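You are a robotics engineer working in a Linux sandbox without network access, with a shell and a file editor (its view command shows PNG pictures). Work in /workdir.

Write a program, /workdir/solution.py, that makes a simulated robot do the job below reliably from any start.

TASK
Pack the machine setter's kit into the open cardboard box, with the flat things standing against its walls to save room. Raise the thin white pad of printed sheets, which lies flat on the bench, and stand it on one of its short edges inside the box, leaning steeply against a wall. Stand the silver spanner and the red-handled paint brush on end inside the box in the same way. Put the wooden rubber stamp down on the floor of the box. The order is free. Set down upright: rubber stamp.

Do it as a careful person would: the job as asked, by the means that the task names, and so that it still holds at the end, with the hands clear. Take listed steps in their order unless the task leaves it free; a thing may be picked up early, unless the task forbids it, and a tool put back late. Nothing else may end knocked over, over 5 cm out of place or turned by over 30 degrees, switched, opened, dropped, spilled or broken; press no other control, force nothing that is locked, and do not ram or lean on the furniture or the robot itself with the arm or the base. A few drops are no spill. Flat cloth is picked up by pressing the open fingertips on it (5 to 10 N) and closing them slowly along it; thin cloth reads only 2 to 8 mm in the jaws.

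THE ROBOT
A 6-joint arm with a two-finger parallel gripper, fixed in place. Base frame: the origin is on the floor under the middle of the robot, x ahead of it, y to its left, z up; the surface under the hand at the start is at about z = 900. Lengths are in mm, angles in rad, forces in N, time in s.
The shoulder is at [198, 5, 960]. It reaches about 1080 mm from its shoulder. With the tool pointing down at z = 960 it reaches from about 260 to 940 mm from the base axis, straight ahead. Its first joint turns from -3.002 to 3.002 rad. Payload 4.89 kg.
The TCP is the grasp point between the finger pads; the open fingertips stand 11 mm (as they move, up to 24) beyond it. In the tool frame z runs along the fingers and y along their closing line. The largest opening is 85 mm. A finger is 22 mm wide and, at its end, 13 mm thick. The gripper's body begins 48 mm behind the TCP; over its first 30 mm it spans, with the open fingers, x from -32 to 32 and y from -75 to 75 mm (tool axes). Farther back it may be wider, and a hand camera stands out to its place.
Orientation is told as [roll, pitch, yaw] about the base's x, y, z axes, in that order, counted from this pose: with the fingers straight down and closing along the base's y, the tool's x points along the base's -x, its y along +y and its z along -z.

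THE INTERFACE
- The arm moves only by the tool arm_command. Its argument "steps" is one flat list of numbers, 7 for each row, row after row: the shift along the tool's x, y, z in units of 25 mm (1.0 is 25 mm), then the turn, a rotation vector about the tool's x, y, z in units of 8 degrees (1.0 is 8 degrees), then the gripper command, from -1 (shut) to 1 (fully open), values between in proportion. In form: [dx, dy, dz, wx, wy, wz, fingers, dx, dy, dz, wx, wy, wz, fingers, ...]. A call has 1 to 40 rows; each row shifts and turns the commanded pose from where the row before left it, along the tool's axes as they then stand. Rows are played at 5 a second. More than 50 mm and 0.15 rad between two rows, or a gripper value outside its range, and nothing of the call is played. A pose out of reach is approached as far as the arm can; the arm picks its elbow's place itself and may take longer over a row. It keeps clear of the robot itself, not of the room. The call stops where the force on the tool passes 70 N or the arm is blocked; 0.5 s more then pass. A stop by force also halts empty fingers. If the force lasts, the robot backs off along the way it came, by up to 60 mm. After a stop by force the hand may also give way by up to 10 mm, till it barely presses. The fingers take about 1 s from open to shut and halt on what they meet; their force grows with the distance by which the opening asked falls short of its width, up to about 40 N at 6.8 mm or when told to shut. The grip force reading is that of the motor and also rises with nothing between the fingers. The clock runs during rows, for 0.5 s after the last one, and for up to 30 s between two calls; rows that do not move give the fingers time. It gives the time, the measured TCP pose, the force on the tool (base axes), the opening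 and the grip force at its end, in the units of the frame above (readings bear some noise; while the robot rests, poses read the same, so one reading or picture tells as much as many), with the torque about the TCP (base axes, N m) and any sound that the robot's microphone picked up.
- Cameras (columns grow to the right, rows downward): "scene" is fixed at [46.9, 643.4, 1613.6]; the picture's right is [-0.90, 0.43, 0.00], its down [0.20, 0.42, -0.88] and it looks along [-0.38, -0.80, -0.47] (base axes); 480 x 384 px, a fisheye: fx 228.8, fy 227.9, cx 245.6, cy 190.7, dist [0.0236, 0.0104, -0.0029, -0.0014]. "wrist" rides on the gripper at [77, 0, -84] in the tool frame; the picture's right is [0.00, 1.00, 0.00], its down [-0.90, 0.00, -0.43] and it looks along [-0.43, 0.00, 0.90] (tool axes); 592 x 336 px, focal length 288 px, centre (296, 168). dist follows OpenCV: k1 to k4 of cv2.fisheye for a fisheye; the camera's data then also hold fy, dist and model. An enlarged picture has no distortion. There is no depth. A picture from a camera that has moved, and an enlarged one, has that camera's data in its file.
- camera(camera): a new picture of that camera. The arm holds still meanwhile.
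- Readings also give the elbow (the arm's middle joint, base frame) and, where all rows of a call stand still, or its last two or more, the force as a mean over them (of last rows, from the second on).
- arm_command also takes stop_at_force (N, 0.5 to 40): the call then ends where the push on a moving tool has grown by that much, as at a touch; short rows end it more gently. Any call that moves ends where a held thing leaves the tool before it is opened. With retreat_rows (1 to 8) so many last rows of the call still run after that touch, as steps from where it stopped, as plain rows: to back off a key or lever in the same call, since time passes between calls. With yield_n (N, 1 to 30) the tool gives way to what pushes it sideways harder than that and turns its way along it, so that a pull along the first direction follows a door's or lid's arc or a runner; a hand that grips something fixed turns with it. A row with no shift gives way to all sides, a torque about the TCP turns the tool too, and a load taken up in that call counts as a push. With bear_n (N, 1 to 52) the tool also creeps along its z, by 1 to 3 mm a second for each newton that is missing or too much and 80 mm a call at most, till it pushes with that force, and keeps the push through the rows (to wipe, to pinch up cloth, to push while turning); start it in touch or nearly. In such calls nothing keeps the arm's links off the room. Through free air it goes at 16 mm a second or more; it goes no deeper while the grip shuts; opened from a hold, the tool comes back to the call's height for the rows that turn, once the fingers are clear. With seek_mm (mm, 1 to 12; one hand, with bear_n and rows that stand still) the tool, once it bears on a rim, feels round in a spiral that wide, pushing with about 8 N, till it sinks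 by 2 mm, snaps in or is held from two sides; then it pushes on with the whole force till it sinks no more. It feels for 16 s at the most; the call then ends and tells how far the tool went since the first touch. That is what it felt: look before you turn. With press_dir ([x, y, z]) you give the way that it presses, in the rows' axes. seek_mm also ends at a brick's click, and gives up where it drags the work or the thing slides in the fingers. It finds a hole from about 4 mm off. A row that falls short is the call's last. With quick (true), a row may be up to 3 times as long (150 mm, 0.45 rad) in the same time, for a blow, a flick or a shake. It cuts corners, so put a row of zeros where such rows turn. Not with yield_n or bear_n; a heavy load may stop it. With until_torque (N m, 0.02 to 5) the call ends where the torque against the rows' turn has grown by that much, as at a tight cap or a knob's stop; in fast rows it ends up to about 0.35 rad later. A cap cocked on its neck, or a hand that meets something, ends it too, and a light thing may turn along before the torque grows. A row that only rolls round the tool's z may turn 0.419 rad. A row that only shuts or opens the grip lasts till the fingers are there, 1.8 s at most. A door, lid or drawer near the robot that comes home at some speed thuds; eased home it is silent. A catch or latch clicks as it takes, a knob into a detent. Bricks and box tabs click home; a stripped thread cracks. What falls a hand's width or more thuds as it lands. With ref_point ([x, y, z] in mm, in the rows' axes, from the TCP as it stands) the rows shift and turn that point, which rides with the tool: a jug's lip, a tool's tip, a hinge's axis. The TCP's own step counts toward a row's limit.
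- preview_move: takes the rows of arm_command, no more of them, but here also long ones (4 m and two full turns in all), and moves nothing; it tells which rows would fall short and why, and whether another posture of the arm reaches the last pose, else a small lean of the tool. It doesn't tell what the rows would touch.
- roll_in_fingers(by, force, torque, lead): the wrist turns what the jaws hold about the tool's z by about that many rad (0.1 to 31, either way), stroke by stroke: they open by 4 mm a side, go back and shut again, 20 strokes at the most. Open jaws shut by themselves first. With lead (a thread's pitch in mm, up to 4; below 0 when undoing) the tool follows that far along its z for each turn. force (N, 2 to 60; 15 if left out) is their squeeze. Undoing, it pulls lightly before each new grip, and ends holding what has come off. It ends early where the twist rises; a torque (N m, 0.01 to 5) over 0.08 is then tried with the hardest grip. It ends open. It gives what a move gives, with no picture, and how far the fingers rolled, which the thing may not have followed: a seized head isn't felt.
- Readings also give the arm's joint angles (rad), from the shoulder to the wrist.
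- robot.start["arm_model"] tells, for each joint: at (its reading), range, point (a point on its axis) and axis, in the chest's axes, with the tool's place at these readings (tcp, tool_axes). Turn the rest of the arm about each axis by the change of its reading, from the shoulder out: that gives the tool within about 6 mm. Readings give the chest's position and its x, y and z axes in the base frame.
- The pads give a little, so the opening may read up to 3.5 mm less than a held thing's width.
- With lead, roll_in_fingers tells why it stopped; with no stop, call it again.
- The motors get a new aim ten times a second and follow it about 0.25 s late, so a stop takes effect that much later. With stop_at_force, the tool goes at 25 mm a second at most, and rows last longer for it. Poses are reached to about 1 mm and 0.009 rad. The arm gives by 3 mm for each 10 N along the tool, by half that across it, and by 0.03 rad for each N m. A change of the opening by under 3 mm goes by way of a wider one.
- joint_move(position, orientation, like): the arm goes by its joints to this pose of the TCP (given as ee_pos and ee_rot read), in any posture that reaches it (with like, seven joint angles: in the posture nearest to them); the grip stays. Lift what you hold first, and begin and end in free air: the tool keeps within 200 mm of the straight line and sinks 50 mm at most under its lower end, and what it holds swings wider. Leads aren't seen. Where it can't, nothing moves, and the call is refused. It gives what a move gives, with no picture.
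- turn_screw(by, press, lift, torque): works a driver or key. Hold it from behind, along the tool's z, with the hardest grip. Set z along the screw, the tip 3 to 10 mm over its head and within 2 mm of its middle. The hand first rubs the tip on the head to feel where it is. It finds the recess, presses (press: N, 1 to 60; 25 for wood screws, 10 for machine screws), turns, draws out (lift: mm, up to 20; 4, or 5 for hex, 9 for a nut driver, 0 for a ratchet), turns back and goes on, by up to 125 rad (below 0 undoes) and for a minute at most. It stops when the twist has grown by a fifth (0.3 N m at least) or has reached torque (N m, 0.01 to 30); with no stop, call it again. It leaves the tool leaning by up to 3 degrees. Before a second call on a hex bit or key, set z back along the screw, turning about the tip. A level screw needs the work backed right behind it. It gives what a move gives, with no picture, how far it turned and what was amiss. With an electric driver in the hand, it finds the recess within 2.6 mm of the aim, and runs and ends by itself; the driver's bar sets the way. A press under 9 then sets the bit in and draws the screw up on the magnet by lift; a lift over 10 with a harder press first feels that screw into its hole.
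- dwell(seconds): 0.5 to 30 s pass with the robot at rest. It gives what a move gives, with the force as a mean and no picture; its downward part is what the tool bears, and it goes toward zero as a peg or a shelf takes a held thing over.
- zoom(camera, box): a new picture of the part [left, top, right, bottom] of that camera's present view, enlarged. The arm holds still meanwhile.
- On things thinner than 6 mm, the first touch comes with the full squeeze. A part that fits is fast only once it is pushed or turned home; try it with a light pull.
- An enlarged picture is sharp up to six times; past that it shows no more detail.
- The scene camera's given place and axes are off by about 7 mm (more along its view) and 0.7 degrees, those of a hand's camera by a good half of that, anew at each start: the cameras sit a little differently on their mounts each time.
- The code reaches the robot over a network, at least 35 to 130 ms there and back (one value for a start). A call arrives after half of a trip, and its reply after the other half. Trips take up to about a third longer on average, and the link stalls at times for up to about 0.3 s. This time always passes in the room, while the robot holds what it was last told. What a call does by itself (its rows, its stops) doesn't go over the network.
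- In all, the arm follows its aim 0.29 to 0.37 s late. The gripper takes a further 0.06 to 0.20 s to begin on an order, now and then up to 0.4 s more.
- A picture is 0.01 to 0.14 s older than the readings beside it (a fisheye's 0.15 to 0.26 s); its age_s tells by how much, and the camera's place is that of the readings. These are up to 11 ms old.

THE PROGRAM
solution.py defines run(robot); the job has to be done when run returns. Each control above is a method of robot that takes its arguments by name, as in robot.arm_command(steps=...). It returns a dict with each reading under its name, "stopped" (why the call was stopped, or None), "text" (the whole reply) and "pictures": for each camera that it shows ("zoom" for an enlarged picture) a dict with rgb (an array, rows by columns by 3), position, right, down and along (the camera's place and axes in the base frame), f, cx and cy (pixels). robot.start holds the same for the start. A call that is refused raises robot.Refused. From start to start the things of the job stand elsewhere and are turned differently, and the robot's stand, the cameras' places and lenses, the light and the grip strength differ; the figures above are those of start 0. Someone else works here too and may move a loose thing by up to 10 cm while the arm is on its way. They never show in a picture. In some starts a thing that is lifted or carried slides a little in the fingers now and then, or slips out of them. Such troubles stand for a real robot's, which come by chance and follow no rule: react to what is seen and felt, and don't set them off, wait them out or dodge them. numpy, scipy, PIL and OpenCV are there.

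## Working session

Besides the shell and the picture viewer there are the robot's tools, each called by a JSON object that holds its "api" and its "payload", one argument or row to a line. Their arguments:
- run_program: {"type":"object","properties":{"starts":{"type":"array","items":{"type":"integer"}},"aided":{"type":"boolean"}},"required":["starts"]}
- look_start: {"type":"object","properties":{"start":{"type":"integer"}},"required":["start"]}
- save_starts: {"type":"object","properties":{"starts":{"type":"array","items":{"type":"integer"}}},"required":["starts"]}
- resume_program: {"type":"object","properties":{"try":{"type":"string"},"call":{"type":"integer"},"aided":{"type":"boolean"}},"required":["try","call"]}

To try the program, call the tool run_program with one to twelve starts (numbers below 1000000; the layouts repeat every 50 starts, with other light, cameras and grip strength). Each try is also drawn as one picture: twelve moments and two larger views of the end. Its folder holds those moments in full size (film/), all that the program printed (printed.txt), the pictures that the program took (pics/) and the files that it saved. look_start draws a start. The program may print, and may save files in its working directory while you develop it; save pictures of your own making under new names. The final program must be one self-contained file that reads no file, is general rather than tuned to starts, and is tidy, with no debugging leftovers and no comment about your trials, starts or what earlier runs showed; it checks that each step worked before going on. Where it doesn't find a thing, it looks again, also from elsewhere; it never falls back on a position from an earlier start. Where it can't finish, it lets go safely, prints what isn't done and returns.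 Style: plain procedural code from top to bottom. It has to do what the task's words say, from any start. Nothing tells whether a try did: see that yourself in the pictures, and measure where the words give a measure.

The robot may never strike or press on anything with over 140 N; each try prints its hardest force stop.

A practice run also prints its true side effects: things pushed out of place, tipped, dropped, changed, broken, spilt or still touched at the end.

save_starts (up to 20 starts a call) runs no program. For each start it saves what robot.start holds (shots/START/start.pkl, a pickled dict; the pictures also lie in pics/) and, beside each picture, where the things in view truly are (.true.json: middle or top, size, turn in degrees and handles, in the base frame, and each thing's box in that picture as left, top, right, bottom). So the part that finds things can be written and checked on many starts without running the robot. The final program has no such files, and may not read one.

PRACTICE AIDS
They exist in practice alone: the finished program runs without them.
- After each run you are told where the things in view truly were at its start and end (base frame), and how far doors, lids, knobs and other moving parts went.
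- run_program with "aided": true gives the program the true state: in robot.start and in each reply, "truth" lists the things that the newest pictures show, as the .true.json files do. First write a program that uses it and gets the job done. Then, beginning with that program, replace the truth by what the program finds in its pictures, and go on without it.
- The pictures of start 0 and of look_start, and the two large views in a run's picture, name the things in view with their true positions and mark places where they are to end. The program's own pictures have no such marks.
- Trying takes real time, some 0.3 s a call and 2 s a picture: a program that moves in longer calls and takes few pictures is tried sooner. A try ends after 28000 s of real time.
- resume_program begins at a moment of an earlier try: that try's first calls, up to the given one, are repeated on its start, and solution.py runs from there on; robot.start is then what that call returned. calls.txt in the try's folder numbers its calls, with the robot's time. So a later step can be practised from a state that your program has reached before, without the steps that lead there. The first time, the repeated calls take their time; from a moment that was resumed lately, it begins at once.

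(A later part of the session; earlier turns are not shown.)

```bash
cd /workdir/src; cat c_grip.py c_hbox.py d_1know.py
```

```text
def box_in_place(views):
    """Whether the box's rim shows where it is thought to be, on each side that the views see from within."""
    rim = shifted(job.box, (RIM_Z - BENCH_Z) * EZ)
    rings = np.array([outline("box", grown, 240) for grown in range(-9, 10, 3)])
    points, normals = placed(rim, rings * [1, 1, 0]), rings[0, :, 2]
    steps, counts = 0, 0
    for view in views:
        spots = pixels(view, points)
        x, y = (rings[0, :, :2] - within(rim, view.pose[:3, 3])[:2]).T
        seen = (sample(np.float32(beside_held(view)), spots).min(0) > 0.99) & (x * np.cos(normals) + y * np.sin(normals) > 15)
        wood = sample(warmth(blur(log_colour(view), 0.7)), spots)
        steps, counts = steps + (wood[:-2] - wood[2:]) * seen, counts + seen
    sides = [side for side in np.round(normals / (np.pi / 2)) % 4 == np.arange(4)[:, None] if counts[side].sum() > 8]
    contrasts = [steps[:, side].sum(1).max() / counts[side].sum() for side in sides]
    log("rim", np.array(contrasts) * 100)
    return min(contrasts, default=0) > SURE["rim"]


def close_looks(name, rest=np.eye(3)):
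    """What a thing looks like from near: rows of x, y, direction, trait, weight and z; the stamp may be tipped by `rest`."""
    def circle(x, radius, span=3.0, middle=np.pi):
        angles = middle + np.linspace(-span, span, 20)
        return np.column_stack([x + radius * np.cos(angles), radius * np.sin(angles), angles])

    rim = outline(name.split()[0], -0.5 * (name == "brush"), 120)
    if name.startswith("spanner"):
        notch = placed(flat_pose(74, 0, 105 * DEG, 15 * DEG), block(range(-1, 12, 2), (-6.5, 6.5), [0]))
        cues = [("edge", 0.25, rim[np.abs(rim[:, 0] + 3) < 58], 0.5), ("edge", 0.35, circle(74, 14.3, 2.5, 195 * DEG), 1.5),
                ("edge", 0.1, notch, 1), ("edge", 0.05, circle(74.5, 6.2, 1.0, 195 * DEG), 2),
                ("edge", 0.15, circle(-76.5, 10.5), 3), ("edge", 0.2, circle(-76.5, 7.3), 2)]
        if name == "spanner back":
            return probe_rows(cues) * [1, -1, -1, 1, 1.15, 1]
        for weight, xs in ((0.15, range(41, 49)), (0.15, range(-27, 13, 2)), (-0.25, [*range(16, 37, 2), 52, 54, 56]),
                           (-0.05, range(-45, -31, 2))):
            cues += [(trait, weight, block(xs, (-1.5, 1.5), [0]), 1.5) for trait in ("edge", "busy")]
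    elif name == "brush":
        handle = (rim[:, 0] > -100) & (rim[:, 0] < 12)
        across = np.arange(-18, 19, 4)
        cues = [("edge", 0.35, rim[rim[:, 0] > -100], 1.5), ("edge", 0.15, circle(-96.5, 13, 1.3), 10),
                ("edge", 0.1, block([14], across, [0]), 8.5), ("edge", 0.1, block([52.5], across, [0]), 7),
                ("edge", 0.15, circle(-100.5, 3.4), 9),
                ("red", 0.25, outline(name, -2.5, 120)[handle], 1.5), ("red", -0.25, outline(name, 1.5, 120)[handle], 1.5),
                ("red", 0.1, block([11.5], across, [0]), 8.5), ("red", -0.1, block([16.5], across, [0]), 8.5)]
    elif name.startswith("pad"):
        cues = [("edge", 1.0, rim, 3)]
    else:
        corners, knob = block((-31, 31), (-16, 16), (-36, -22)) @ rest.T, KNOB_Z * rest[:, 2]
        top = corners[np.argsort(corners[:, 2])[4:]]
        rim[:, :2] = rim[:, :2] * np.ptp(top[:, :2], axis=0) / SIZE[name][:2] + top[:, :2].mean(0)
        cues = [("edge", 0.6, rim[np.linalg.norm(rim[:, :2] - knob[:2], axis=1) > 21], top[:, 2].mean()),
                ("edge", 0.4, circle(0, KNOB_RADIUS) + knob * [1, 1, 0], knob[2])]
        if rest[2, 2] < 0.5:
            way = np.arctan2(knob[1], knob[0])
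            neck = [(x, side * np.interp(x, [-6, 16], [8, 15]), way + side * (1.57 + 0.3 * (x > -6)))
                    for x, side in product(range(-18, 17, 4), (-1, 1))]
            cues[1:] = [("edge", 0.15, circle(0, KNOB_RADIUS, 1.6, way) + knob * [1, 1, 0], knob[2]),
                        ("edge", 0.25, neck @ turn(EZ, way).T, 0)]
        if rest[2, 2] < -0.1:
            cues += [("red", 0.03, [point * [1, 1, 0]], point[2]) for point in block((-22, -8, 6), (-8, 8), [-39]) @ rest.T]
    return probe_rows(cues)


def close_maps(view, mask, boxed=False):
    """Maps of the first five TRAITS in a view, and two of edge direction.

    In the box, fine edges count more than shading, and warm and pale are measured against the cardboard.
    """
    colour = blur(log_colour(view), 0.6)
    grey = colour.mean(2, keepdims=True)
    traits = traits_of(colour - grey + 3.5 * (grey - blur(grey, 2.0)[..., None]) if boxed else colour, 0)
    if boxed:
        tint = colour[..., 0] - colour[..., 2]
        tint -= np.median(tint[mask > 0])
        traits[2:4] = ramp(tint, 0.04, 0.13) * ramp(colour[..., 0] - colour[..., 1], 0.48, 0.38), ramp(-tint, 0.04, 0.14)
    return np.dstack(traits[[0, 1, 2, 3, 4, -2, -1]]) * mask[..., None]


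def close_likeness(looks, view, maps, poses):
    """How well a thing that has these looks fits the maps of a view, for each of these poses."""
    points = looks[:, [0, 1, 5]]
    ahead = points + np.column_stack([-np.sin(looks[:, 2]), np.cos(looks[:, 2]), 0 * looks[:, 2]])
    spots = pixels(view, placed(poses, points))
    u, v = np.moveaxis(unit(pixels(view, placed(poses, ahead)) - spots), -1, 0)
    values = sample(maps, spots)
    values[..., 5] = values[..., 5] * (v * v - u * u) - values[..., 6] * 2 * u * v + 0.25 * (1 - values[..., 0])
    return values[:, np.arange(len(looks)), np.minimum(looks[:, 3], 5).astype(int)] @ looks[:, 4]


def faces(name):
    """The looks that a thing can have: the pad and the spanner look different from behind."""
    return (name, name + " back") if name in ("pad", "spanner") else (name,)


def fit_close(name, view, poses_for, grids, costs):
    """The likeliest (likeness, numbers) for a thing, among the poses that poses_for makes of rows of numbers.

    grids holds the values to try for each number, and costs how much less likely a unit of it is.
    """
    looks, maps = [close_looks(face) for face in faces(name)], close_maps(view, view.free)

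    def likeness(numbers):
        poses = poses_for(numbers)
        return np.max([close_likeness(face, view, maps, poses) for face in looks], 0) - np.abs(numbers) @ costs

    steps = np.array([grid[1] - grid[0] for grid in grids])
    trials = np.array(list(product(*grids)))
    scores = np.concatenate([likeness(part) for part in np.array_split(trials, len(trials) // 1000 + 1)])
    fits = [climb(lambda x: likeness(x[None] * steps)[0], trial / steps, 0.7) * steps for trial in trials[np.argsort(-scores)[:6]]]
    return max(((likeness(fit[None])[0], fit) for fit in fits), key=lambda entry: entry[0])


def spanner_both_ways(view, T):
    """Close fits (likeness, pose) of a spanner that lies about at T, either way round; only the good ones."""
    grids = [np.arange(-14, 15, 2), np.arange(-3, 4, 1.5), np.arange(-2, 3)]
    for start in (T, T @ flat_pose(0, 0, 0, np.pi)):
        def poses(numbers):
            return start @ pose(numbers * [1, 1, 0], turn(EZ, numbers[:, 2] * DEG))
        likeness, numbers = fit_close("spanner", view, poses, grids, np.zeros(3))
        if likeness > 0.64:
            yield likeness, poses(numbers[None])[0]


def grip_seen(view, doubt):
    """How the spanner or the brush now sits in the fingers, in which it can pivot and slide: (likeness, grip)."""
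    pivot = pose(within(job.grip, [0, 0, tip_z(job.width) - 4]) * EX)
    centred = pose(job.grip[:3, 3] * [1, 0, 1], tool_axes(job.grip[:3, 2] * [1, 0, 1], job.grip[:3, 1] * EY))

    def grips(numbers):
        pitch, yaw, along, aside = numbers.T
        swing = pose(np.zeros(3), turn(EY, pitch * DEG) @ turn(EZ, yaw * DEG))
        return centred @ pivot @ swing @ pose(np.outer(along, EX) + np.outer(aside, EY)) @ np.linalg.inv(pivot)

    grids = [np.arange(-10, 37, 2), np.arange(-3, 4, 1.5), np.arange(-15, 31, 3), np.arange(-1, 2)]
    costs = doubt * np.array([0.002, 0.003, 0.001, 0.01])
    likeness, numbers = fit_close(job.held, view, lambda numbers: view.tool @ grips(numbers), grids, costs)
    job.dbg = numbers
    return likeness, grips(numbers[None])[0]


def seen_in_box(name, view):
    """How a packed thing stands, near where it was left: (likeness, pose)."""
    rest = job.things[name]
    foot = rest[:3, 3] - SIZE[name][0] / 2 * rest[2, 0] * rest[:3, 0]

    def poses(numbers):
        x, y, yaw, lean = numbers.T
        swing = turn(EZ, yaw * DEG) @ turn(rest[:3, 1], lean * DEG)
        return pose(foot + np.outer(x, EX) + np.outer(y, EY), swing) @ shifted(rest, -foot)

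    grids = [np.arange(-15, 16, 2.5), np.arange(-15, 16, 2.5), np.arange(-6, 7, 6), np.arange(-6, 7, 2)]
    likeness, numbers = fit_close(name, view, poses, grids, [0.002, 0.002, 0.003, 0.003])
    job.dbg = numbers
    return likeness, poses(numbers[None])[0]


def in_box(T, margin=0.0):
    return np.all(np.abs(within(job.box, T[:3, 3])[:2]) < BOX_HALF + margin)


def boxed_things():
    return {name for name, T in job.things.items() if in_box(T)}


def resting_in_box(balls, numbers):
    """Poses in which a body rests within the box's walls, for rows of x, y, yaw, pitch, roll and lift."""
    x, y, yaw, pitch, roll, lift = numbers.T
    axes = turn(EZ, yaw) @ turn(EY, pitch) @ turn(EX, roll)
    points = balls[:, :3] @ np.swapaxes(axes, 1, 2)
    low, high = (points - balls[:, 3:]).min(1), (points + balls[:, 3:]).max(1)
    slack = BOX_HALF + np.maximum(high[:, 2:] - low[:, 2:] - 190, 0) / 2 + 3
    place = np.clip(np.column_stack([x, y]), -slack - low[:, :2], slack - high[:, :2])
    return job.box @ pose(np.column_stack([place, FLOOR_Z - BENCH_Z - low[:, 2] + np.maximum(lift, 0)]), axes)


def into_box(view, but):
    """Mask of the pixels that show the inside of the box, without its creases and all known things but one."""
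    corners = block(*np.outer(BOX_HALF + 1, (-1, 1)), (FLOOR_Z - BENCH_Z, RIM_Z - BENCH_Z))
    mask = np.zeros_like(view.free)
    blot(mask, view, placed(job.box, corners), 1)
    spots = np.int32(pixels(view, placed(job.box, corners)))
    for a, b in zip(*np.nonzero((corners[:, None] != corners).sum(2) == 1)):
        cv2.line(mask, spots[a], spots[b], 0, 9)
    for name in boxed_things() - job.lost - {but}:
        balls = moved_balls(job.things[name], thing_balls(name))
        radii = (balls[:, 3] + 7) * view.lens[0, 0] / within(view.pose, balls[:, :3])[:, 2]
        for spot, radius in zip(pixels(view, balls[:, :3]), radii):
            cv2.circle(mask, np.int32(spot), int(radius), 0, -1)
    return mask * view.free


def unpropped(balls, poses):
    """A cost for standing steeply without leaning on a wall, unless a thing stands plumb."""
    points = placed(np.linalg.inv(job.box) @ poses, balls[:, :3])
    upper = points[..., 2] > points[..., 2].mean(1, keepdims=True)
    free = np.where(upper, (BOX_HALF - np.abs(points[..., :2])).min(-1) - balls[:, 3], 50).min(1)
    slack = np.minimum(free - 3, 300 * np.abs(poses[:, 2, 2]) + 5)
    return 0.005 * np.clip(slack, 0, 25) * ramp(poses[:, 2, 3] - FLOOR_Z, 52, 65)


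def box_looks(face, rest):
    """A thing's close looks, and how its colour differs from the cardboard."""
    name = face.split()[0]
    if name == "stamp":
        cues = [("warm", 0.4 / 14, [point * [1, 1, 0]], point[2]) for point in thing_balls(name)[[*range(11), 10, 10, 10], :3] @ rest.T]
    elif name == "brush":
        cues = [("red", 0.15, block(range(-95, 6, 10), [0], [0]), 0)]
    else:
        body = block(range(-66, 67, 6), [0], [0]) if name == "spanner" else block(range(-60, 61, 20), range(-40, 41, 20), [0])
        cues = [("pale", 0.4, body, 2), ("pale", -0.3, outline(name, 8), 2)]
    return np.vstack([close_looks(face, rest), probe_rows(cues)])


def match_in_box(face, views, rest):
    """The likeliest (likeness, pose) of a thing anywhere in the box: many guesses, bred on ever sharper maps."""
    name = face.split()[0]
    maps = [close_maps(view, into_box(view, name), True) for view in views]
    looks, balls = box_looks(face, rest), thing_balls(name)
    balls = moved_balls(pose([0, 0, 0], rest), balls) if name == "stamp" else balls[np.abs(balls[:, 0]) > 0.7 * balls[-1, 0]]

    def likeness(probes, hazy, poses):
        total = -unpropped(balls, poses)
        for view, layers in zip(views, hazy):
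            ray = np.einsum("ni,nij->nj", view.pose[:3, 3] - poses[:, :3, 3], poses[:, :3, :3])
            broadside = np.interp(np.abs(unit(ray[:, 1:])[:, 1]), [0, 0.6], [0.3, 1])
            total = total + close_likeness(probes, view, layers, poses) * broadside / len(views)
        return total

    free = np.array([1, 1, 1] + [name != "stamp"] * 3)
    steps = np.array([1, 1, 0.015, 0.015, 0.04, 0.6])
    guesses = job.dice.uniform(-1, 1, (10000 if name == "stamp" else 100000, 6)) * [*BOX_HALF, np.pi, 1.57, 1.57, 0] * free
    guesses[:, 3:5] *= job.dice.uniform(size=(len(guesses), 2)) < [0.7, 0.4]
    for haze, every, kept in ((5, 8, 1500), (4, 6, 800), (3, 4, 400), (2, 1, 200), (1.5, 1, 100), (1, 1, 40), (0.6, 1, 10)):
        hazy = [blur(layers, haze) for layers in maps]
        probes = looks[::every] if every == 1 else looks[(looks[:, 4] > 0) | (looks[:, 3] < 4)][::every]
        scores = np.concatenate([likeness(probes, hazy, resting_in_box(balls, part))
                                 for part in np.array_split(guesses, len(guesses) // 1000 + 1)])
        best = guesses[np.argsort(-scores)]
        best = best[np.sort(np.unique(np.round(best / (2 * haze * steps)), axis=0, return_index=True)[1])[:kept]]
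        guesses = np.vstack([best] + [best + job.dice.normal(0, haze * steps, best.shape) * free for _ in range(6000 // kept)])
    return scores.max(), resting_in_box(balls, best[:1])[0] @ pose([0, 0, 0], rest)


def likeliest_in_box(name, views):
    rests = [rest[:3, :3] for rest in STAMP_RESTS] if name == "stamp" else [np.eye(3)]
    kinds = product(faces(name) if name == "spanner" else [name], rests)
    return max((match_in_box(face, views, rest) for face, rest in kinds), key=lambda entry: entry[0])


# ---------------------------------------------------------------- keeping track of the bench

def on_bench(points, margin=0.0):
    depth, along = np.moveaxis(within(job.bench, points)[..., :2], -1, 0)
    return (depth > margin) & (along > job.bench_ends[0] + margin) & (along < job.bench_ends[1] - margin)


def map_clutter():
    """Keep of the surveyed points those that belong to neither the box nor the kit, as columns on the bench."""
    keep = from_box(job.points) > 6
    for name, T in job.things.items():
        balls = moved_balls(T, thing_balls(name))
        gaps, nearest = cKDTree(balls[:, :2]).query(job.points[:, :2])
        keep &= gaps - balls[nearest, 3] > 11
    job.points = job.points[keep]
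    cells = np.unique(np.round(job.points / [4, 4, 8]), axis=0) * [4, 4, 8]
    columns = np.vstack([cells - drop * EZ for drop in range(0, 190, 8)])
    job.clutter = cKDTree(np.unique(columns[columns[:, 2] > BENCH_Z], axis=0))


def match_on_bench(name, views, middle, half, bonus=0.0):
    """The likeliest (likeness, pose) of a thing of the kit on the bench within `half` of the frame `middle`."""
    masks = [beside_box(view) for view in views]
    if name == "stamp":
        def allowed(point):
            return on_bench(point, -10) and np.all(np.abs(within(middle, point)[:2]) < np.add(half, 20))
        return match_stamp(views, masks, allowed)
    plane = flat_pose(*middle[:2, 3], BENCH_Z + FACE_Z[name], yaw_of(middle))
    faces = ("pad", "pad back") if name == "pad" else (name,)
    likeness, T = max((match(looks_of(face), views, masks, plane, half, bonus) for face in faces), key=lambda entry: entry[0])
    T[2, 3] = BENCH_Z + SIZE[name][2] / 2
    closer = spanner_both_ways(views[0], T) if name == "spanner" and len(views) == 1 and likeness > 0.3 else []
    return max(closer, key=lambda entry: entry[0], default=(likeness, T))


def spot(name, views, middle, half, bonus=0.0, doubt=1.0):
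    """The pose of a thing on the bench, or None; with doubt under 1 a poorer likeness will do."""
    likeness, T = match_on_bench(name, views, middle, half, bonus)
    log("spot", name, likeness, T)
    return T if likeness > SURE[name] * doubt else None


def spot_in_box(name, views, doubt=1.0):
    """The pose of a thing in the box, or None."""
    rests = [rest[:3, :3] for rest in STAMP_RESTS] if name == "stamp" else [np.eye(3)]
    likeness, T = max((match_in_box(name, views, rest) for rest in rests), key=lambda entry: entry[0])
    log("deep", name, likeness, T, *views)
    return T if likeness > SURE_IN_BOX[name] * (1.0 if stands_well(name, T) else doubt) else None


def spot_box(views, middle, half):
    """The pose of the box, from its rim, within `half` of the frame `middle`; or None."""
    plane = flat_pose(*middle[:2, 3], RIM_Z, yaw_of(middle))
    likeness, T = match(looks_of("box"), views, [beside_held(view) for view in views], plane, half)
    log("spot", "box", likeness, T)
    if likeness < SURE["box"]:
        return None
    return flat_pose(*T[:2, 3], BENCH_Z, yaw_of(middle) + wrap(2 * (yaw_of(T) - yaw_of(middle))) / 2)


def whole_bench():
    return job.bench @ pose([260, job.bench_ends.mean(), 0]), (260, np.ptp(job.bench_ends) / 2)


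def survey():
    """Find the bench, the box, the kit and the clutter."""
    job.gap = SHUT
    for azimuth in (0, 0.5, -0.5):
        views = [sweep_to(620 * heading(azimuth), -6 * DEG)]
        if views[0] is not None and find_bench(views):
            break
    else:
        raise Setback("the bench was not found")
    job.box = None
    for shift in (0, 45):
        views += survey_views(shift)
        calibrate(views)
        balance_white(views)
        for view in views:
            view.free = hand_free(view, SHUT)
        find_bench(views)
        job.box = spot_box(views, *whole_bench())
        if job.box is not None:
            break
    else:
        raise Setback("the box was not found")
    for name in SIZE:
        T = spot(name, views, *whole_bench())
        if T is not None:
            job.things[name] = T
    points = surface_points(views, [beside_box(view) for view in views], np.arange(BENCH_Z - 16, BENCH_Z + 180, 8))
    points = points[(points[:, 2] > BENCH_Z + 10) & on_bench(points, -12)]
    job.points = points[cKDTree(points).query(points, 14)[0][:, -1] < 9]
    map_clutter()


def look_at(target, height, square=None, aside=np.zeros(3)):
    """A picture of a point from about so high above it, if possible with the picture's top along `square`."""
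    inward = unit((ARM_BASE - target) * [1, 1, 0])
    plans = []
    for lower, nearer, top in product((0, 40, 80), (0, 35, 100, 200, 300), np.arange(12) * np.pi / 6):
        top = top + (0 if square is None else square)
        goal = camera_pose(target + aside + (height - lower) * EZ + nearer * inward, target, heading(top), 9 * DEG)
        Q = joints_for(goal[None])
        if Q is not None:
            askew = 0 if square is None else abs(np.sin(top - square))
            cost = lower / 10 + nearer / 8 + 7 * askew + 1.5 * np.linalg.norm(Q[0] - job.joints)
            plans.append((cost, [([goal], job.width, job.held, job.grip if job.held else None)], goal))
    goal = best_plan(plans, 15, 30)
    if goal is None:
        raise Setback("there is no place to look from")
    travel(goal)
    return snap()


def apart(a, b):
    """How far two poses differ, with a turn counted at 100 mm from its axis."""
    return np.linalg.norm(a[:3, 3] - b[:3, 3]) + 100 * Rotation.from_matrix(a[:3, :3].T @ b[:3, :3]).magnitude()


def find_box():
    """Look down into the box and bring its pose, and that of what is in it, up to date."""
    for height in (330, 330, 380, 380):
        view = look_at(job.box[:3, 3] + (RIM_Z - BENCH_Z) * EZ, height, yaw_of(job.box) + np.pi / 2)
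        box = spot_box([view], job.box, (150, 150))
        if box is not None:
            change, moved = box @ np.linalg.inv(job.box), apart(box, job.box)
            job.things.update({name: change @ T for name, T in job.things.items() if in_box(T)})
            job.box = box
            if moved < 25:
                return view
    raise Setback("the box was not found again")


def box_views():
    """Pictures of the inside of the box from over its four sides."""
    return [look_at(job.box[:3, 3] + 60 * EZ, 380, yaw_of(job.box) + np.pi / 2, job.box[:3, :3] @ [x, y, 0])
            for x, y in ((85, 0), (0, 65), (-85, 0), (0, -65))]


def stands_well(name, T):
    return in_box(T) and (T[2, 2] > 0.98 if name == "stamp" else abs(T[2, 0]) > np.sin(STEEP))


def record(name, T):
    """Note where a thing was seen, and whether it counts as packed there."""
    job.things[name] = T
    job.lost.discard(name)
    job.packed.discard(name)
    if stands_well(name, T):
        job.packed.add(name)


def check_box():
    """Make sure that what has been packed still stands as it should; what has fallen shows well on the floor."""
    job.gap = OPEN
    view, views = find_box(), None
    for name in [name for name in ORDER if name in job.packed]:
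        likeness, T = seen_in_box(name, view)
        log("inbox", name, likeness, T)
        if likeness < SURE["packed"]:
            views = views or box_views()
            T = spot_in_box(name, views)
        if T is not None:
            record(name, T)


def look_round(name, place):
    """The pose of a thing on the bench round a place, or None; the camera keeps to the side away from the box."""
    aside = unit((place[:3, 3] - job.box[:3, 3]) * [1, 1, 0]) * job.dice.uniform(0, 90) * in_box(place, 150)
    return spot(name, [look_at(place[:3, 3], 420, aside=aside)], place, (220, 220))


def sightings(name):
    """Poses of a thing, or None, from one place to look after the other."""
    last, views = job.things.get(name), None
    if last is not None and not in_box(last):
        yield look_round(name, flat_pose(*last[:3, 3], yaw_of(last)))
    if last is not None and in_box(last, 200):
        check_box()
        views = box_views()
        yield spot_in_box(name, views, 0.85 if in_box(last) else 1.0)
    look_at(placed(job.bench, [[150, 500, 0]])[0], 520)
    likeliest = spot(name, survey_views(job.dice.uniform(-45, 45)), *whole_bench(), doubt=0.5)
    if likeliest is not None:
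        yield look_round(name, flat_pose(*likeliest[:3, 3], yaw_of(likeliest)))
    if last is not None:
        yield spot_in_box(name, views or box_views(), 0.8)


def search(name):
    """Look for a thing round its last place, in the box and all over the bench."""
    new = name not in job.things
    job.lost.add(name)
    T = next((T for T in sightings(name) if T is not None), None)
    if T is None:
        raise Setback(f"the {name} was not found")
    record(name, T)
    if new:
        map_clutter()


def still_there(name, last):
    """Whether a thing is about at its last pose; if it looks the same both ways round, it is taken the old way."""
    T = job.things[name]
    if name in ("pad", "stamp") and T[:3, 0] @ last[:3, 0] < 0 and T[2, 2] > 0.9:
        T = job.things[name] = T @ pose([0, 0, 0], turn(EZ, np.pi))
    return np.linalg.norm(T[:3, 3] - last[:3, 3]) < 12 and T[:3, 0] @ last[:3, 0] > (0.9 if name == "stamp" else 0.99)


def look_again(name):
    """Look at a thing from here, and from better places if it is not as expected; tells whether it is."""
    last = job.things[name]
    T = None if in_box(last) else spot(name, [snap()], last, (60, 60), 0.08)
    if T is not None:
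        job.things[name] = T
    if T is None or not still_there(name, last):
        search(name)
    return still_there(name, last)
```

```bash
cd /workdir/src; cat d_2plan.py
```

```text
# ---------------------------------------------------------------- planning

def slanted(toward, tilt, camera_up=True):
    """Tool axes that lean `tilt` from straight down toward a level direction, with the fingers level."""
    side = np.cross(EZ, toward)
    return tool_axes(toward * np.sin(tilt) - EZ * np.cos(tilt), -side if camera_up else side)


def side_grasp(name, at, end, tilt, camera_up):
    """The tool's pose in the frame of the spanner or the brush, its fingertips astride it on the bench."""
    corner = [-11 if camera_up else 11, 0, tip_z(2 * half_width(name, at) + 25)]
    return tool_at(np.array([at, 0, -SIZE[name][2] / 2]), corner, slanted(end * EX, tilt * DEG, camera_up))


def holding_places(name, T):
    """Where fingers from above can hold a thing in the box: (cost, point, closing direction), in its frame."""
    if name == "spanner":
        return [(abs(x) / 6, x * EX, EY) for x in (0, -25, 25, -45, 45)]
    if name == "brush":
        return [(cost, x * EX, EY) for cost, x in ((0, 28), (6, -38), (10, -70))]
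    if T[2, 2] > 0.9:
        return [(0, KNOB_Z * EZ, heading(angle)) for angle in np.arange(4) * np.pi / 4]
    places = [(0, KNOB_Z * EZ, unit(np.cross(T[2, :3], EZ))), (3, -28 * EZ, EX)]
    places += [(3, x * EX - 28 * EZ, across) for x, across in product((-22, 22), (EY, EZ)) if x * T[2, 0] > -5]
    return [place for place in places if abs(T[2, :3] @ place[2]) < 0.45]


def steep_grasps(name, T):
    """Ways to take a thing from above, between the walls of the box: (cost, kind, tool pose in its frame)."""
    for (cost, point, across), side in product(holding_places(name, T), (1, -1)):
        rolls = (0, 12, -12, 22, -22) if point[2] == KNOB_Z else (0,)
        across = side * across if name == "stamp" else unit(np.cross(T[2, :3], side * EX))
        down = unit(across * (across @ T[2, :3]) - T[2, :3])
        for pitch, roll in product((0, 12, -12, 24, -24, 34, -34), rolls):
            grasp = pose(point, tool_axes(down, across) @ turn(EX, roll * DEG) @ turn(EY, pitch * DEG))
            gap = open_for(name, grasp, True)
            grasp = grasp @ pose((9 - tip_z(gap)) * EZ)
            short = max(FLOOR_Z + 1.5 * (name == "stamp") - lowest_tip(T @ grasp, gap), 0)
            yield cost + abs(pitch) / 8 + abs(roll) / 2 + short / 2 * (name == "stamp"), None, shifted(grasp, short * T[2, :3])


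def grasps(name, for_box):
    """Ways to grip a thing, to put it into the box or just to shift it: (cost, kind, tool pose in its frame)."""
    if name == "stamp":
        tilts = (0, 18, 30) if for_box else (0, 20, 32, 42, 52, 62, 75, 90, 105)
        for tilt, azimuth, beyond in product(tilts, np.arange(24) * np.pi / 12, (-1, 14)):
            askew = abs(np.sin(azimuth))
            grasp = tool_at(KNOB_Z * EZ, [0, 0, beyond], slanted(heading(azimuth), tilt * DEG))
            yield tilt / 6 + 3 * askew + (beyond + 1) / 5, (tilt, round(askew)), grasp
    elif for_box:
        for (end, at, cost), more in product(HOLDS[name], (0, -7, 6)):
            yield cost + abs(more) / 2, (end, more), side_grasp(name, at, end, SLANT[name] + more, True)
    else:
        for (rank, at), end, tilt in product(enumerate(BALANCE[name]), (1, -1), (0, 15, 30)):
            yield 5 * rank + tilt / 5, None, side_grasp(name, at - end * 11 * (tilt == 0), end, tilt, True)


def grip_width(name, grasp):
    """How wide a thing is between the fingers of a tool that has this pose in its frame."""
    if name != "stamp":
        return 2 * half_width(name, placed(grasp, [[0, 0, 10]])[0, 0])
    return 2 * KNOB_RADIUS if grasp[2, 3] > -12 else np.array([62, 32, 21])[np.abs(grasp[:3, 1]).argmax()]


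def open_for(name, grasp, tight=False):
    return grip_width(name, grasp) + (18 if tight else 30 if name == "stamp" else 25)


def ground_under(T):
    return FLOOR_Z if in_box(T) else BENCH_Z


def approach(T, grasp):
    """The tool's way down to a grasp; in the box the last of it runs along the fingers."""
    tool = T @ grasp
    near = tool @ pose(-22 * EZ)
    return [shifted(near, 205 * EZ), near, tool] if in_box(T) else [shifted(tool, HOVER * EZ), tool]


def clear_of_walls(tool, gap, margin):
    balls = np.vstack([finger_balls(gap), hand_balls(gap)])
    return np.min(from_box(placed(tool, balls[:, :3])) - balls[:, 3]) > margin


def clear_of_thing(name, grasp, gap):
    """Whether the open hand keeps off the thing that it is to grip."""
    balls, hand = thing_balls(name), np.vstack([finger_balls(gap), hand_balls(gap)])
    distances = np.linalg.norm(placed(grasp, hand[:, :3])[:, None] - balls[:, :3], axis=-1)
    return np.min(distances - hand[:, 3:] - balls[:, 3]) > 0


def lowest_tip(tool, gap):
    """The height of the lowest corner of the fingertips."""
    return placed(tool, block((-11, 11), (-gap / 2, gap / 2), [tip_z(gap)]))[:, 2].min()


def detour(goal):
    """A cost for not staying where the tool already is."""
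    return min(apart(goal, job.aim) / 20, 8)


def wall_spots():
    """Places at the foot of the box's walls: (outward direction, point, whether the wall is a long one, offset)."""
    for wall in range(4):
        out = heading(yaw_of(job.box) + wall * np.pi / 2)
        middle = job.box[:3, 3] + out * BOX_HALF[wall % 2] + (FLOOR_Z - BENCH_Z) * EZ
        for offset in (0, 15, -15, 30, -30, 42, -42) if wall % 2 else (0, 12, -12):
            yield out, middle + offset * np.cross(EZ, out), wall % 2 == 1, offset


def leaning(name, foot, out, lean, end=1, face=1):
    """The pose of a thing that stands on its `end` with its lower edge at `foot`, leaning outward."""
    up, inward = EZ * np.cos(lean) + out * np.sin(lean), EZ * np.sin(lean) - out * np.cos(lean)
    axes = np.column_stack([-end * up, np.cross(face * inward, -end * up), face * inward])
    return pose(foot + up * SIZE[name][0] / 2 + inward * SIZE[name][2] / 2, axes)


def plan_stand(grip, least):
    """Where to set the stamp down: tool poses from over the box to the floor."""
    plans = []
    for x, y, yaw in product((0, 20, -20, 40, -40), (0, 15, -15), np.arange(24) * np.pi / 12):
        T = job.box @ flat_pose(x, y, FLOOR_Z - BENCH_Z + SIZE["stamp"][2] / 2, yaw)
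        low = T @ np.linalg.inv(grip)
        way = [shifted(low, 225 * EZ), low]
        cost = abs(x) / 8 + abs(y) / 3 + 6 * abs(np.sin(yaw)) + detour(way[0])
        plans.append((cost, [(way, 55, "stamp", grip, True)], SimpleNamespace(way=way, rest=T)))
    return best_plan(plans, least)


def plan_lean(name, grip, least):
    """Where to lean the spanner or the brush: tool poses from over the box to the wall, and away again."""
    end = np.sign(grip[:3, 0] @ grip[:3, 3])
    reach = min(SIZE[name][0] * np.sin(LEAN), (RIM_Z - FLOOR_Z) * np.tan(LEAN))
    gap = grip_width(name, np.linalg.inv(grip)) + 14
    plans = []
    for (out, point, long_wall, offset), stand_off in product(wall_spots(), (2.5, 8, 14)):
        low = leaning(name, point - out * (reach + stand_off), out, LEAN, end) @ np.linalg.inv(grip)
        rest = leaning(name, point - out * (reach + stand_off), out, LEAN + stand_off / 170, end)
        clear = -out * (14 if SIZE[name][0] < RIM_Z - FLOOR_Z else 5)
        way = [shifted(low, 225 * EZ + clear), shifted(low, 20 * EZ + clear), shifted(low, 9 * EZ), low]
        back = shifted(low, -28 * low[:3, 2])
        away = [low, back, shifted(back, 130 * EZ)]
        cost = abs(offset) / 10 + (0 if long_wall else 4) + stand_off + crowding(name, point) + detour(way[0])
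        plans.append((cost, [(way, gap, name, grip, True), (away, gap, name, None, True)],
                      SimpleNamespace(way=way, away=away, gap=gap, rest=rest, out=out)))
    return best_plan(plans, least)


def crowding(name, point):
    """A cost for standing near what already leans in the box, or where the pad is to lean."""
    places = [job.things[other] for other in job.packed - {"stamp"}]
    if name != "pad" and "pad" not in job.packed and job.pad_place is not None:
        places.append(job.box @ job.pad_place)
    return sum(max(0, 110 - np.linalg.norm(T[:2, 3] - point[:2])) / 3 for T in places)


def tip_over(foot, out, side):
    """Tool poses in which the inner finger tips the pad from leaning inward to past upright, and withdraws."""
    poses = []
    for share in np.linspace(0, 1, 8):
        lean, tilt = PAD_TILT - share * (PAD_TILT + 5 * DEG), PAD_TILT + share * 5 * DEG
        tip = foot - 3 * out + (EZ * np.cos(lean) - out * np.sin(lean)) * (122 + 13 * share)
        axes = tool_axes(out * np.sin(tilt) - EZ * np.cos(tilt), side * out)
        poses.append(tool_at(tip, [0, -side * PAD_GAP / 2, tip_z(PAD_GAP)], axes))
    return poses + [shifted(poses[-1], 25 * EZ), shifted(poses[-1], 130 * EZ)]


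def plan_pad(grip, least):
    """Where to lean the pad; for the last stretch it is tilted away from the wall, which leaves room for the hand."""
    plans = []
    for (out, point, long_wall, offset), side in product(wall_spots(), (1, -1)):
        foot = point - PAD_FOOT * out
        axes = tool_axes(out * np.sin(PAD_TILT) - EZ * np.cos(PAD_TILT), side * out)
        low = tool_at(foot + EZ, placed(grip, [[SIZE["pad"][0] / 2, 0, 0]])[0], axes)
        high = pose(foot, turn(np.cross(EZ, out), PAD_TILT + 8 * DEG)) @ shifted(low, -foot)
        way = [shifted(high, 225 * EZ), shifted(high, 95 * EZ), shifted(low, 20 * EZ), low]
        rest = leaning("pad", foot + 3 * out, out, np.arcsin((PAD_FOOT - 3) / SIZE["pad"][0]))
        cost = abs(offset) / 10 + (6 if long_wall else 0) + crowding("pad", point) + detour(way[0])
        legs = [(way, PAD_GAP, "pad", grip, True), (tip_over(foot, out, side), PAD_GAP, "pad", None, True)]
        plans.append((cost, legs, SimpleNamespace(way=way, rest=rest, out=out, side=side)))
    return best_plan(plans, least)


def plan_place(name, grip, least):
    if name == "stamp":
        return plan_stand(grip, least)
    return plan_pad(grip, least) if name == "pad" else plan_lean(name, grip, least)


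def fits_box(name, kind, grip, least):
    """Whether the box has a place for a thing that is held in this kind of grip."""
    key = (name, kind, np.clip(least, 4, 7))
    if key not in job.fits:
        job.fits[key] = plan_place(name, grip, key[2]) is not None
    return job.fits[key]


def box_has_room(name):
    if name == "pad":
        return fits_box(name, None, pad_grip(1), 4)
    return any(fits_box(name, kind, np.linalg.inv(grasp), 4) for _, kind, grasp in grasps(name, True))


def bad_luck(tool):
    """A cost for trying again what has not worked."""
    return sum(20 for failed in job.failed if apart(failed, tool) < 20)


def best_grasp(name, T, choices, least):
    """Of these (cost, kind, tool pose in the thing's frame) the best (kind, pose) for a thing at T, or None."""
    plans, boxed = [], in_box(T)
    margin = min(least, 4) if boxed and not stands_well(name, T) else -1
    for cost, kind, grasp in choices:
        gap, tool = open_for(name, grasp, boxed), T @ grasp
        if name == "stamp" and (lowest_tip(tool, gap) < ground_under(T) + 1 or boxed and not clear_of_thing(name, grasp, gap)):
            continue
        if clear_of_walls(tool, gap, margin):
            legs = [(approach(T, grasp), gap, name, None, True)]
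            plans.append((cost + bad_luck(tool), legs, (kind, grasp)))
    return best_plan(plans, least)


def plan_grasp(name, T, least, dearest=np.inf, for_box=True):
    """The best tool pose, in the thing's frame, that can take it at T and, with for_box, also put it there."""
    choices = steep_grasps(name, T) if in_box(T) and not for_box else grasps(name, for_box)
    choices = [choice for choice in choices if choice[0] <= dearest]
    while (best := best_grasp(name, T, choices, least)) is not None:
        if not for_box or fits_box(name, best[0], np.linalg.inv(best[1]), least):
            return best[1]
        choices = [choice for choice in choices if choice[1] != best[0]]
    return None


def plan_set_down(name, grip, choosy=True):
    """Where on the bench to put a held thing, if choosy so that it can be taken well from there.

    A stamp that lay in the box is put down as it lay, and stood up with the next grip.
    """
    gap, T = min(open_for(name, np.linalg.inv(grip)), OPEN), job.things[name]
    lying = name == "stamp" and in_box(T) and T[2, 2] < 0.5
    for _, goal in open_places(name):
        if lying:
            goal = pose([*goal[:2, 3], T[2, 3] - FLOOR_Z + BENCH_Z], goal[:3, :3] @ T[:3, :3])
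        low = goal @ np.linalg.inv(grip)
        way = [shifted(low, 1.5 * HOVER * EZ), low]
        if free_place(name, goal) and room_along(way, gap, name, grip, True) > 9:
            choices = (choice for choice in grasps(name, not lying) if choice[0] <= (15 if lying else 5))
            choices = (choice for choice in choices if job.fits.get((name, choice[1], 7), True))
            if not choosy or best_grasp(name, goal, choices, 12) is not None:
                return SimpleNamespace(way=way, gap=gap, rest=goal)
    return None


def presses(name, gap):
    """Ways to put both fingertips on a flat thing: (cost, tool pose in the thing's frame)."""
    top = 1.0 if name == "spanner" else SIZE[name][2] / 2
    spots = [(0, 0)] if gap else product((0, -30, 30, -55, 55), (0, -30, 30))
    azimuths = np.arange(0, 360, 90 if gap else 45) * DEG
    for spot, azimuth, tilt, camera_up in product(spots, azimuths, (0, 15, 28, 42), (True, False)):
        x, y = (np.add(spot, np.outer((-1, 1), heading(azimuth + np.pi / 2)[:2]) * (gap / 2 + 4))).T
        if (tilt or camera_up) and np.all(np.abs(y) < half_width(name, x)):
            edge = 0 if tilt == 0 else -11 if camera_up else 11
            press = tool_at(np.array([*spot, top]), [edge, 0, tip_z(gap)], slanted(heading(azimuth), tilt * DEG, camera_up))
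            yield tilt / 4 + np.hypot(*spot) / 8 + (0 if camera_up else 8), press


def free_presses(name, gap, least):
    """The cheapest presses for which the hand has room where the thing lies."""
    T = job.things[name]
    free = ((cost, press) for cost, press in sorted(presses(name, gap), key=lambda entry: entry[0])
            if room_along([T @ press, shifted(T @ press, HOVER * EZ)], gap, name, None, True) >= least)
    return list(islice(free, 12))


def pinch_way(T, side):
    """Tool poses that bring the jaws round the pad's overhanging end and raise it into line with them."""
    along = T[:3, 0]
    z, up = along * np.cos(PINCH) - EZ * np.sin(PINCH), along * np.sin(PINCH) + EZ * np.cos(PINCH)
    axes, length = tool_axes(z, side * up), SIZE["pad"][0]
    far_end = T[:3, 3] + along * length / 2 - 3 * EZ
    poses = []
    for share in np.linspace(0, 1, 6):
        slope = share * (PINCH - 5.5 * DEG)
        near_end = far_end - length * (along * np.cos(slope) - EZ * np.sin(slope))
        poses.append(tool_at(near_end, [0, side * (5 * (1 - share) - PINCH_GAP / 2), tip_z(PINCH_GAP) - 28], axes))
    back = shifted(poses[0], -45 * z)
    return [shifted(back, 90 * EZ), back] + poses


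def pad_grip(side):
    return pose([0, 0, 73.5], np.column_stack([EZ, side * EX, side * EY]))


def plan_pinch(T, least):
    """The tool's way to pinch the pad where it lies, with the pad's x pointing onto the bench; or None."""
    plans = []
    for side, inward in product((1, -1), (90, 40)):
        way = pinch_way(T, side)
        lift = [way[-1], shifted(way[-1], 25 * EZ + 15 * T[:3, 0]), shifted(way[-1], 45 * EZ + inward * T[:3, 0])]
        legs = [(way, PINCH_GAP, "pad", None, True), (lift, 6, "pad", pad_grip(side), True)]
        plans.append(((90 - inward) / 10, legs, SimpleNamespace(way=way, lift=lift, grip=pad_grip(side))))
    return best_plan(plans, least)


def open_places(name, on_edge=False):
    """Poses for a thing along the front of the bench or over its edge, nearest first, with their cost."""
    T, z = job.things[name], SIZE[name][2] / 2
    alongs = np.arange(job.bench_ends[0] + 120, job.bench_ends[1] - 120, 35)
    if on_edge:
        goals = [(abs(yaw) / 4, flat_pose(26 * np.cos(yaw * DEG), along, z, (yaw + flip) * DEG))
                 for along, yaw, flip in product(alongs, (0, 15, -15, 25, -25), (0, 180))]
    else:
        goals = [(cost, flat_pose(depth, along, z, yaw)) for (depth, cost), along, yaw
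                 in product(((100, 3), (150, 0), (200, 0)), alongs[::2], np.arange(12) * np.pi / 6)]
    goals = [(cost, job.bench @ goal) for cost, goal in goals]
    goals = [(cost + np.linalg.norm(goal[:3, 3] - T[:3, 3]) / 30 + 3 * abs(wrap(yaw_of(goal) - yaw_of(T))), goal)
             for cost, goal in goals if np.any(np.abs(within(job.box, goal[:3, 3])[:2]) > BOX_HALF + 90)]
    return sorted(goals, key=lambda entry: entry[0])


def bench_room(name, poses):
    """For each of these poses of a thing, its distance from the box, the clutter and the rest of the kit."""
    balls = thing_balls(name)
    points = placed(poses, balls[:, :3])
    return (np.minimum(from_box(points), from_others(points, name)) - balls[:, 3]).min(-1)


def free_place(name, T):
    return bench_room(name, T[None])[0] > 25


def inward_pad(T):
    return T if T[:3, 0] @ job.bench[:3, 0] > 0 else T @ pose([0, 0, 0], turn(EZ, np.pi))


def slides_freely(name, stations):
    room = bench_room(name, line(stations))
    return np.all(room >= np.minimum(room[0] - 1.5 + np.arange(len(room)), 12))


def best_slide(name, gap, pressing, ways, least):
    """Of these presses and these ways for a thing, the pair that leaves the hand most room; or None."""
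    plans = []
    for (cost, press), way in product(pressing, ways):
        stations = list(line(way) @ press) + [shifted(way[-1] @ press, 130 * EZ)]
        plans.append((cost + 2 * len(way), [(stations, gap, name, None, True)], SimpleNamespace(gap=gap, press=press, way=way)))
    return best_plan(plans, least)


def plan_slide(name, least):
    """How to slide a thing, under two spread fingertips, to where it can be taken; or None."""
    T, pressing = job.things[name], free_presses(name, PRESS_GAP, least)
    for _, goal in open_places(name, name == "pad")[:260] if pressing else []:
        ways = [[T, goal]] + [[T, pose(T[:3, 3] + share * (goal[:3, 3] - T[:3, 3]), axes), goal]
                              for share, axes in ((0.6, T[:3, :3]), (0.0, goal[:3, :3]))]
        ways = [way for way in ways if slides_freely(name, way)]
        if ways and (plan_pinch(inward_pad(goal), least + 8) if name == "pad" else plan_grasp(name, goal, least + 8, 5)) is not None:
            plan = best_slide(name, PRESS_GAP, pressing, ways, least)
            if plan is not None:
                return plan
    return None


def plan_nudge(name, least):
    """How to draw a thing out of a tight corner under the shut fingers; or None."""
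    T, pressing = job.things[name], free_presses(name, SHUT, least)
    goals = np.array([shifted(T, far * heading(angle)) for far, angle in product((30, 60, 100, 150), np.arange(16) * np.pi / 8)])
    goals = np.concatenate([[T], goals[on_bench(goals[:, :3, 3], 60)]])
    depth = within(job.bench, goals[:, :3, 3])[:, 0]
    worth = np.minimum(bench_room(name, goals), 70) - np.abs(depth - 120) / 4
    for k in np.argsort(-worth) if pressing else []:
        if worth[k] > worth[0] + 5 and slides_freely(name, [T, goals[k]]):
            plan = best_slide(name, SHUT, pressing, [[T, goals[k]]], least)
            if plan is not None:
                return plan
    return None


def fingertip_on(point, axes):
    """The pose with these axes in which the lowest part of the shut fingertips is at a point."""
    return tool_at(point, np.array([-11, -6, 0]) * np.sign(np.round(axes[2], 2)) + tip_z(SHUT) * EZ, axes)


def plan_draw(name, least):
    """How to draw a thing that lies by a wall toward the middle of the box, under the shut fingers; or None."""
    T, balls = job.things[name], thing_balls(name)
    balls = moved_balls(T, np.delete(balls, (8, 9), 0) if name == "stamp" else balls[np.abs(balls[:, 1]) < 10][::2] * [1, 0, 1, 1])
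    covered = (np.linalg.norm(balls[:, None, :2] - balls[:, :2], axis=-1) < 14) & (balls[:, 2] > balls[:, None, 2] + 8)
    balls = balls[~covered.any(1) & (balls[:, 2] < FLOOR_Z + 60)]
    inward = (job.box[:3, 3] - T[:3, 3]) * [1, 1, 0]
    angles = yaw_of(job.box) + np.arange(8) * np.pi / 4
    plans = []
    for ball, tilt, azimuth, spin in product(balls, (0, 10, 18, 28), angles, angles):
        tipping, upright = np.cross(heading(azimuth), EZ), tool_axes(-EZ, heading(spin))
        start = fingertip_on(ball[:3] + ball[3] * EZ, turn(tipping, tilt * DEG) @ upright)
        if (tilt or azimuth == angles[0]) and clear_of_walls(start, SHUT, least):
            cost = tilt / 5 + np.linalg.norm(ball[:2] - T[:2, 3]) / 6 + 5 * (ball[3] == KNOB_RADIUS) + bad_luck(start)
            for share, left in product((0.9, 0.7, 0.45), (1, 0.3)):
                end = fingertip_on(ball[:3] + ball[3] * EZ + share * inward, turn(tipping, left * tilt * DEG) @ upright)
                if clear_of_walls(end, SHUT, least):
                    legs = [([shifted(start, 225 * EZ), start, end, shifted(end, 225 * EZ)], SHUT, name, None, True)]
                    plans.append((cost + 20 * (1 - share) + 2 * (1 - left), legs, [start, end]))
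                    break
    return best_plan(sorted(plans, key=lambda plan: plan[0])[:250], least, 14)


def overhangs(T):
    """Whether the pad lies with one end far enough over the edge to be pinched."""
    slant = abs(T[:3, 0] @ job.bench[:3, 0])
    return slant > 0.85 and 8 < within(job.bench, T[:3, 3])[0] / slant < 34


def move_in_box(name):
    """What to do next with a thing that has fallen over in the box: (kind of move, its plan), or None."""
    T = job.things[name]
    for least in (9, 4, 0) if name != "pad" else ():
        if (grasp := plan_grasp(name, T, least)) is not None:
            return "take", grasp
        grasp = plan_grasp(name, T, least, for_box=False)
        if grasp is not None and (bad_luck(T @ grasp) == 0 or least == 0):
            return "shift", grasp
        if not in_box(T, -88) and (plan := plan_draw(name, least)) is not None:
            return "draw", plan
    return None


def move_on_bench(name):
    """What to do next with a thing on the bench: (kind of move, its plan), or None."""
    T = job.things[name]
    for least, dearest in ((10, 8), (4, np.inf), (-3, np.inf)) if box_has_room(name) else ():
        if name == "pad":
            if overhangs(T) and (plan := plan_pinch(inward_pad(T), least)) is not None:
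                return "pinch", plan
        elif (grasp := plan_grasp(name, T, least, dearest)) is not None:
            return "take", grasp
        elif (grasp := plan_grasp(name, T, least, for_box=False)) is not None:
            if plan_set_down(name, np.linalg.inv(grasp)) is not None:
                return "shift", grasp
        if name in ("pad", "spanner") and (plan := plan_slide(name, least)) is not None:
            return "slide", plan
        if name != "stamp" and least < 10 and (plan := plan_nudge(name, least)) is not None:
            return "slide", plan
    return None


def next_move(name):
    job.fits = {}
    if name in SLANT and (plan := plan_pad(pad_grip(1), 4)) is not None:
        job.pad_place = np.linalg.inv(job.box) @ plan.rest
    return move_in_box(name) if in_box(job.things[name]) else move_on_bench(name)


def plan_unpack(name):
    """Which packed thing to take out again so that this one gets room, and how: (its name, grasp), or None."""
    things, packed = job.things, job.packed
    movable = [other for other in ORDER if other in packed - {"pad"}]
    for out in [out for count in (1, 2, 3) for out in combinations(movable, count)]:
        job.things = {other: T for other, T in things.items() if other not in out}
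        job.packed, job.fits = packed - set(out), {}
        helps = move_in_box(name) is not None if in_box(things[name]) else box_has_room(name)
        job.things, job.packed = things, packed
        for other in out if helps else ():
            best = best_grasp(other, things[other], grasps(other, True), 3)
            if best is not None:
                return other, best[1]
    return None
```

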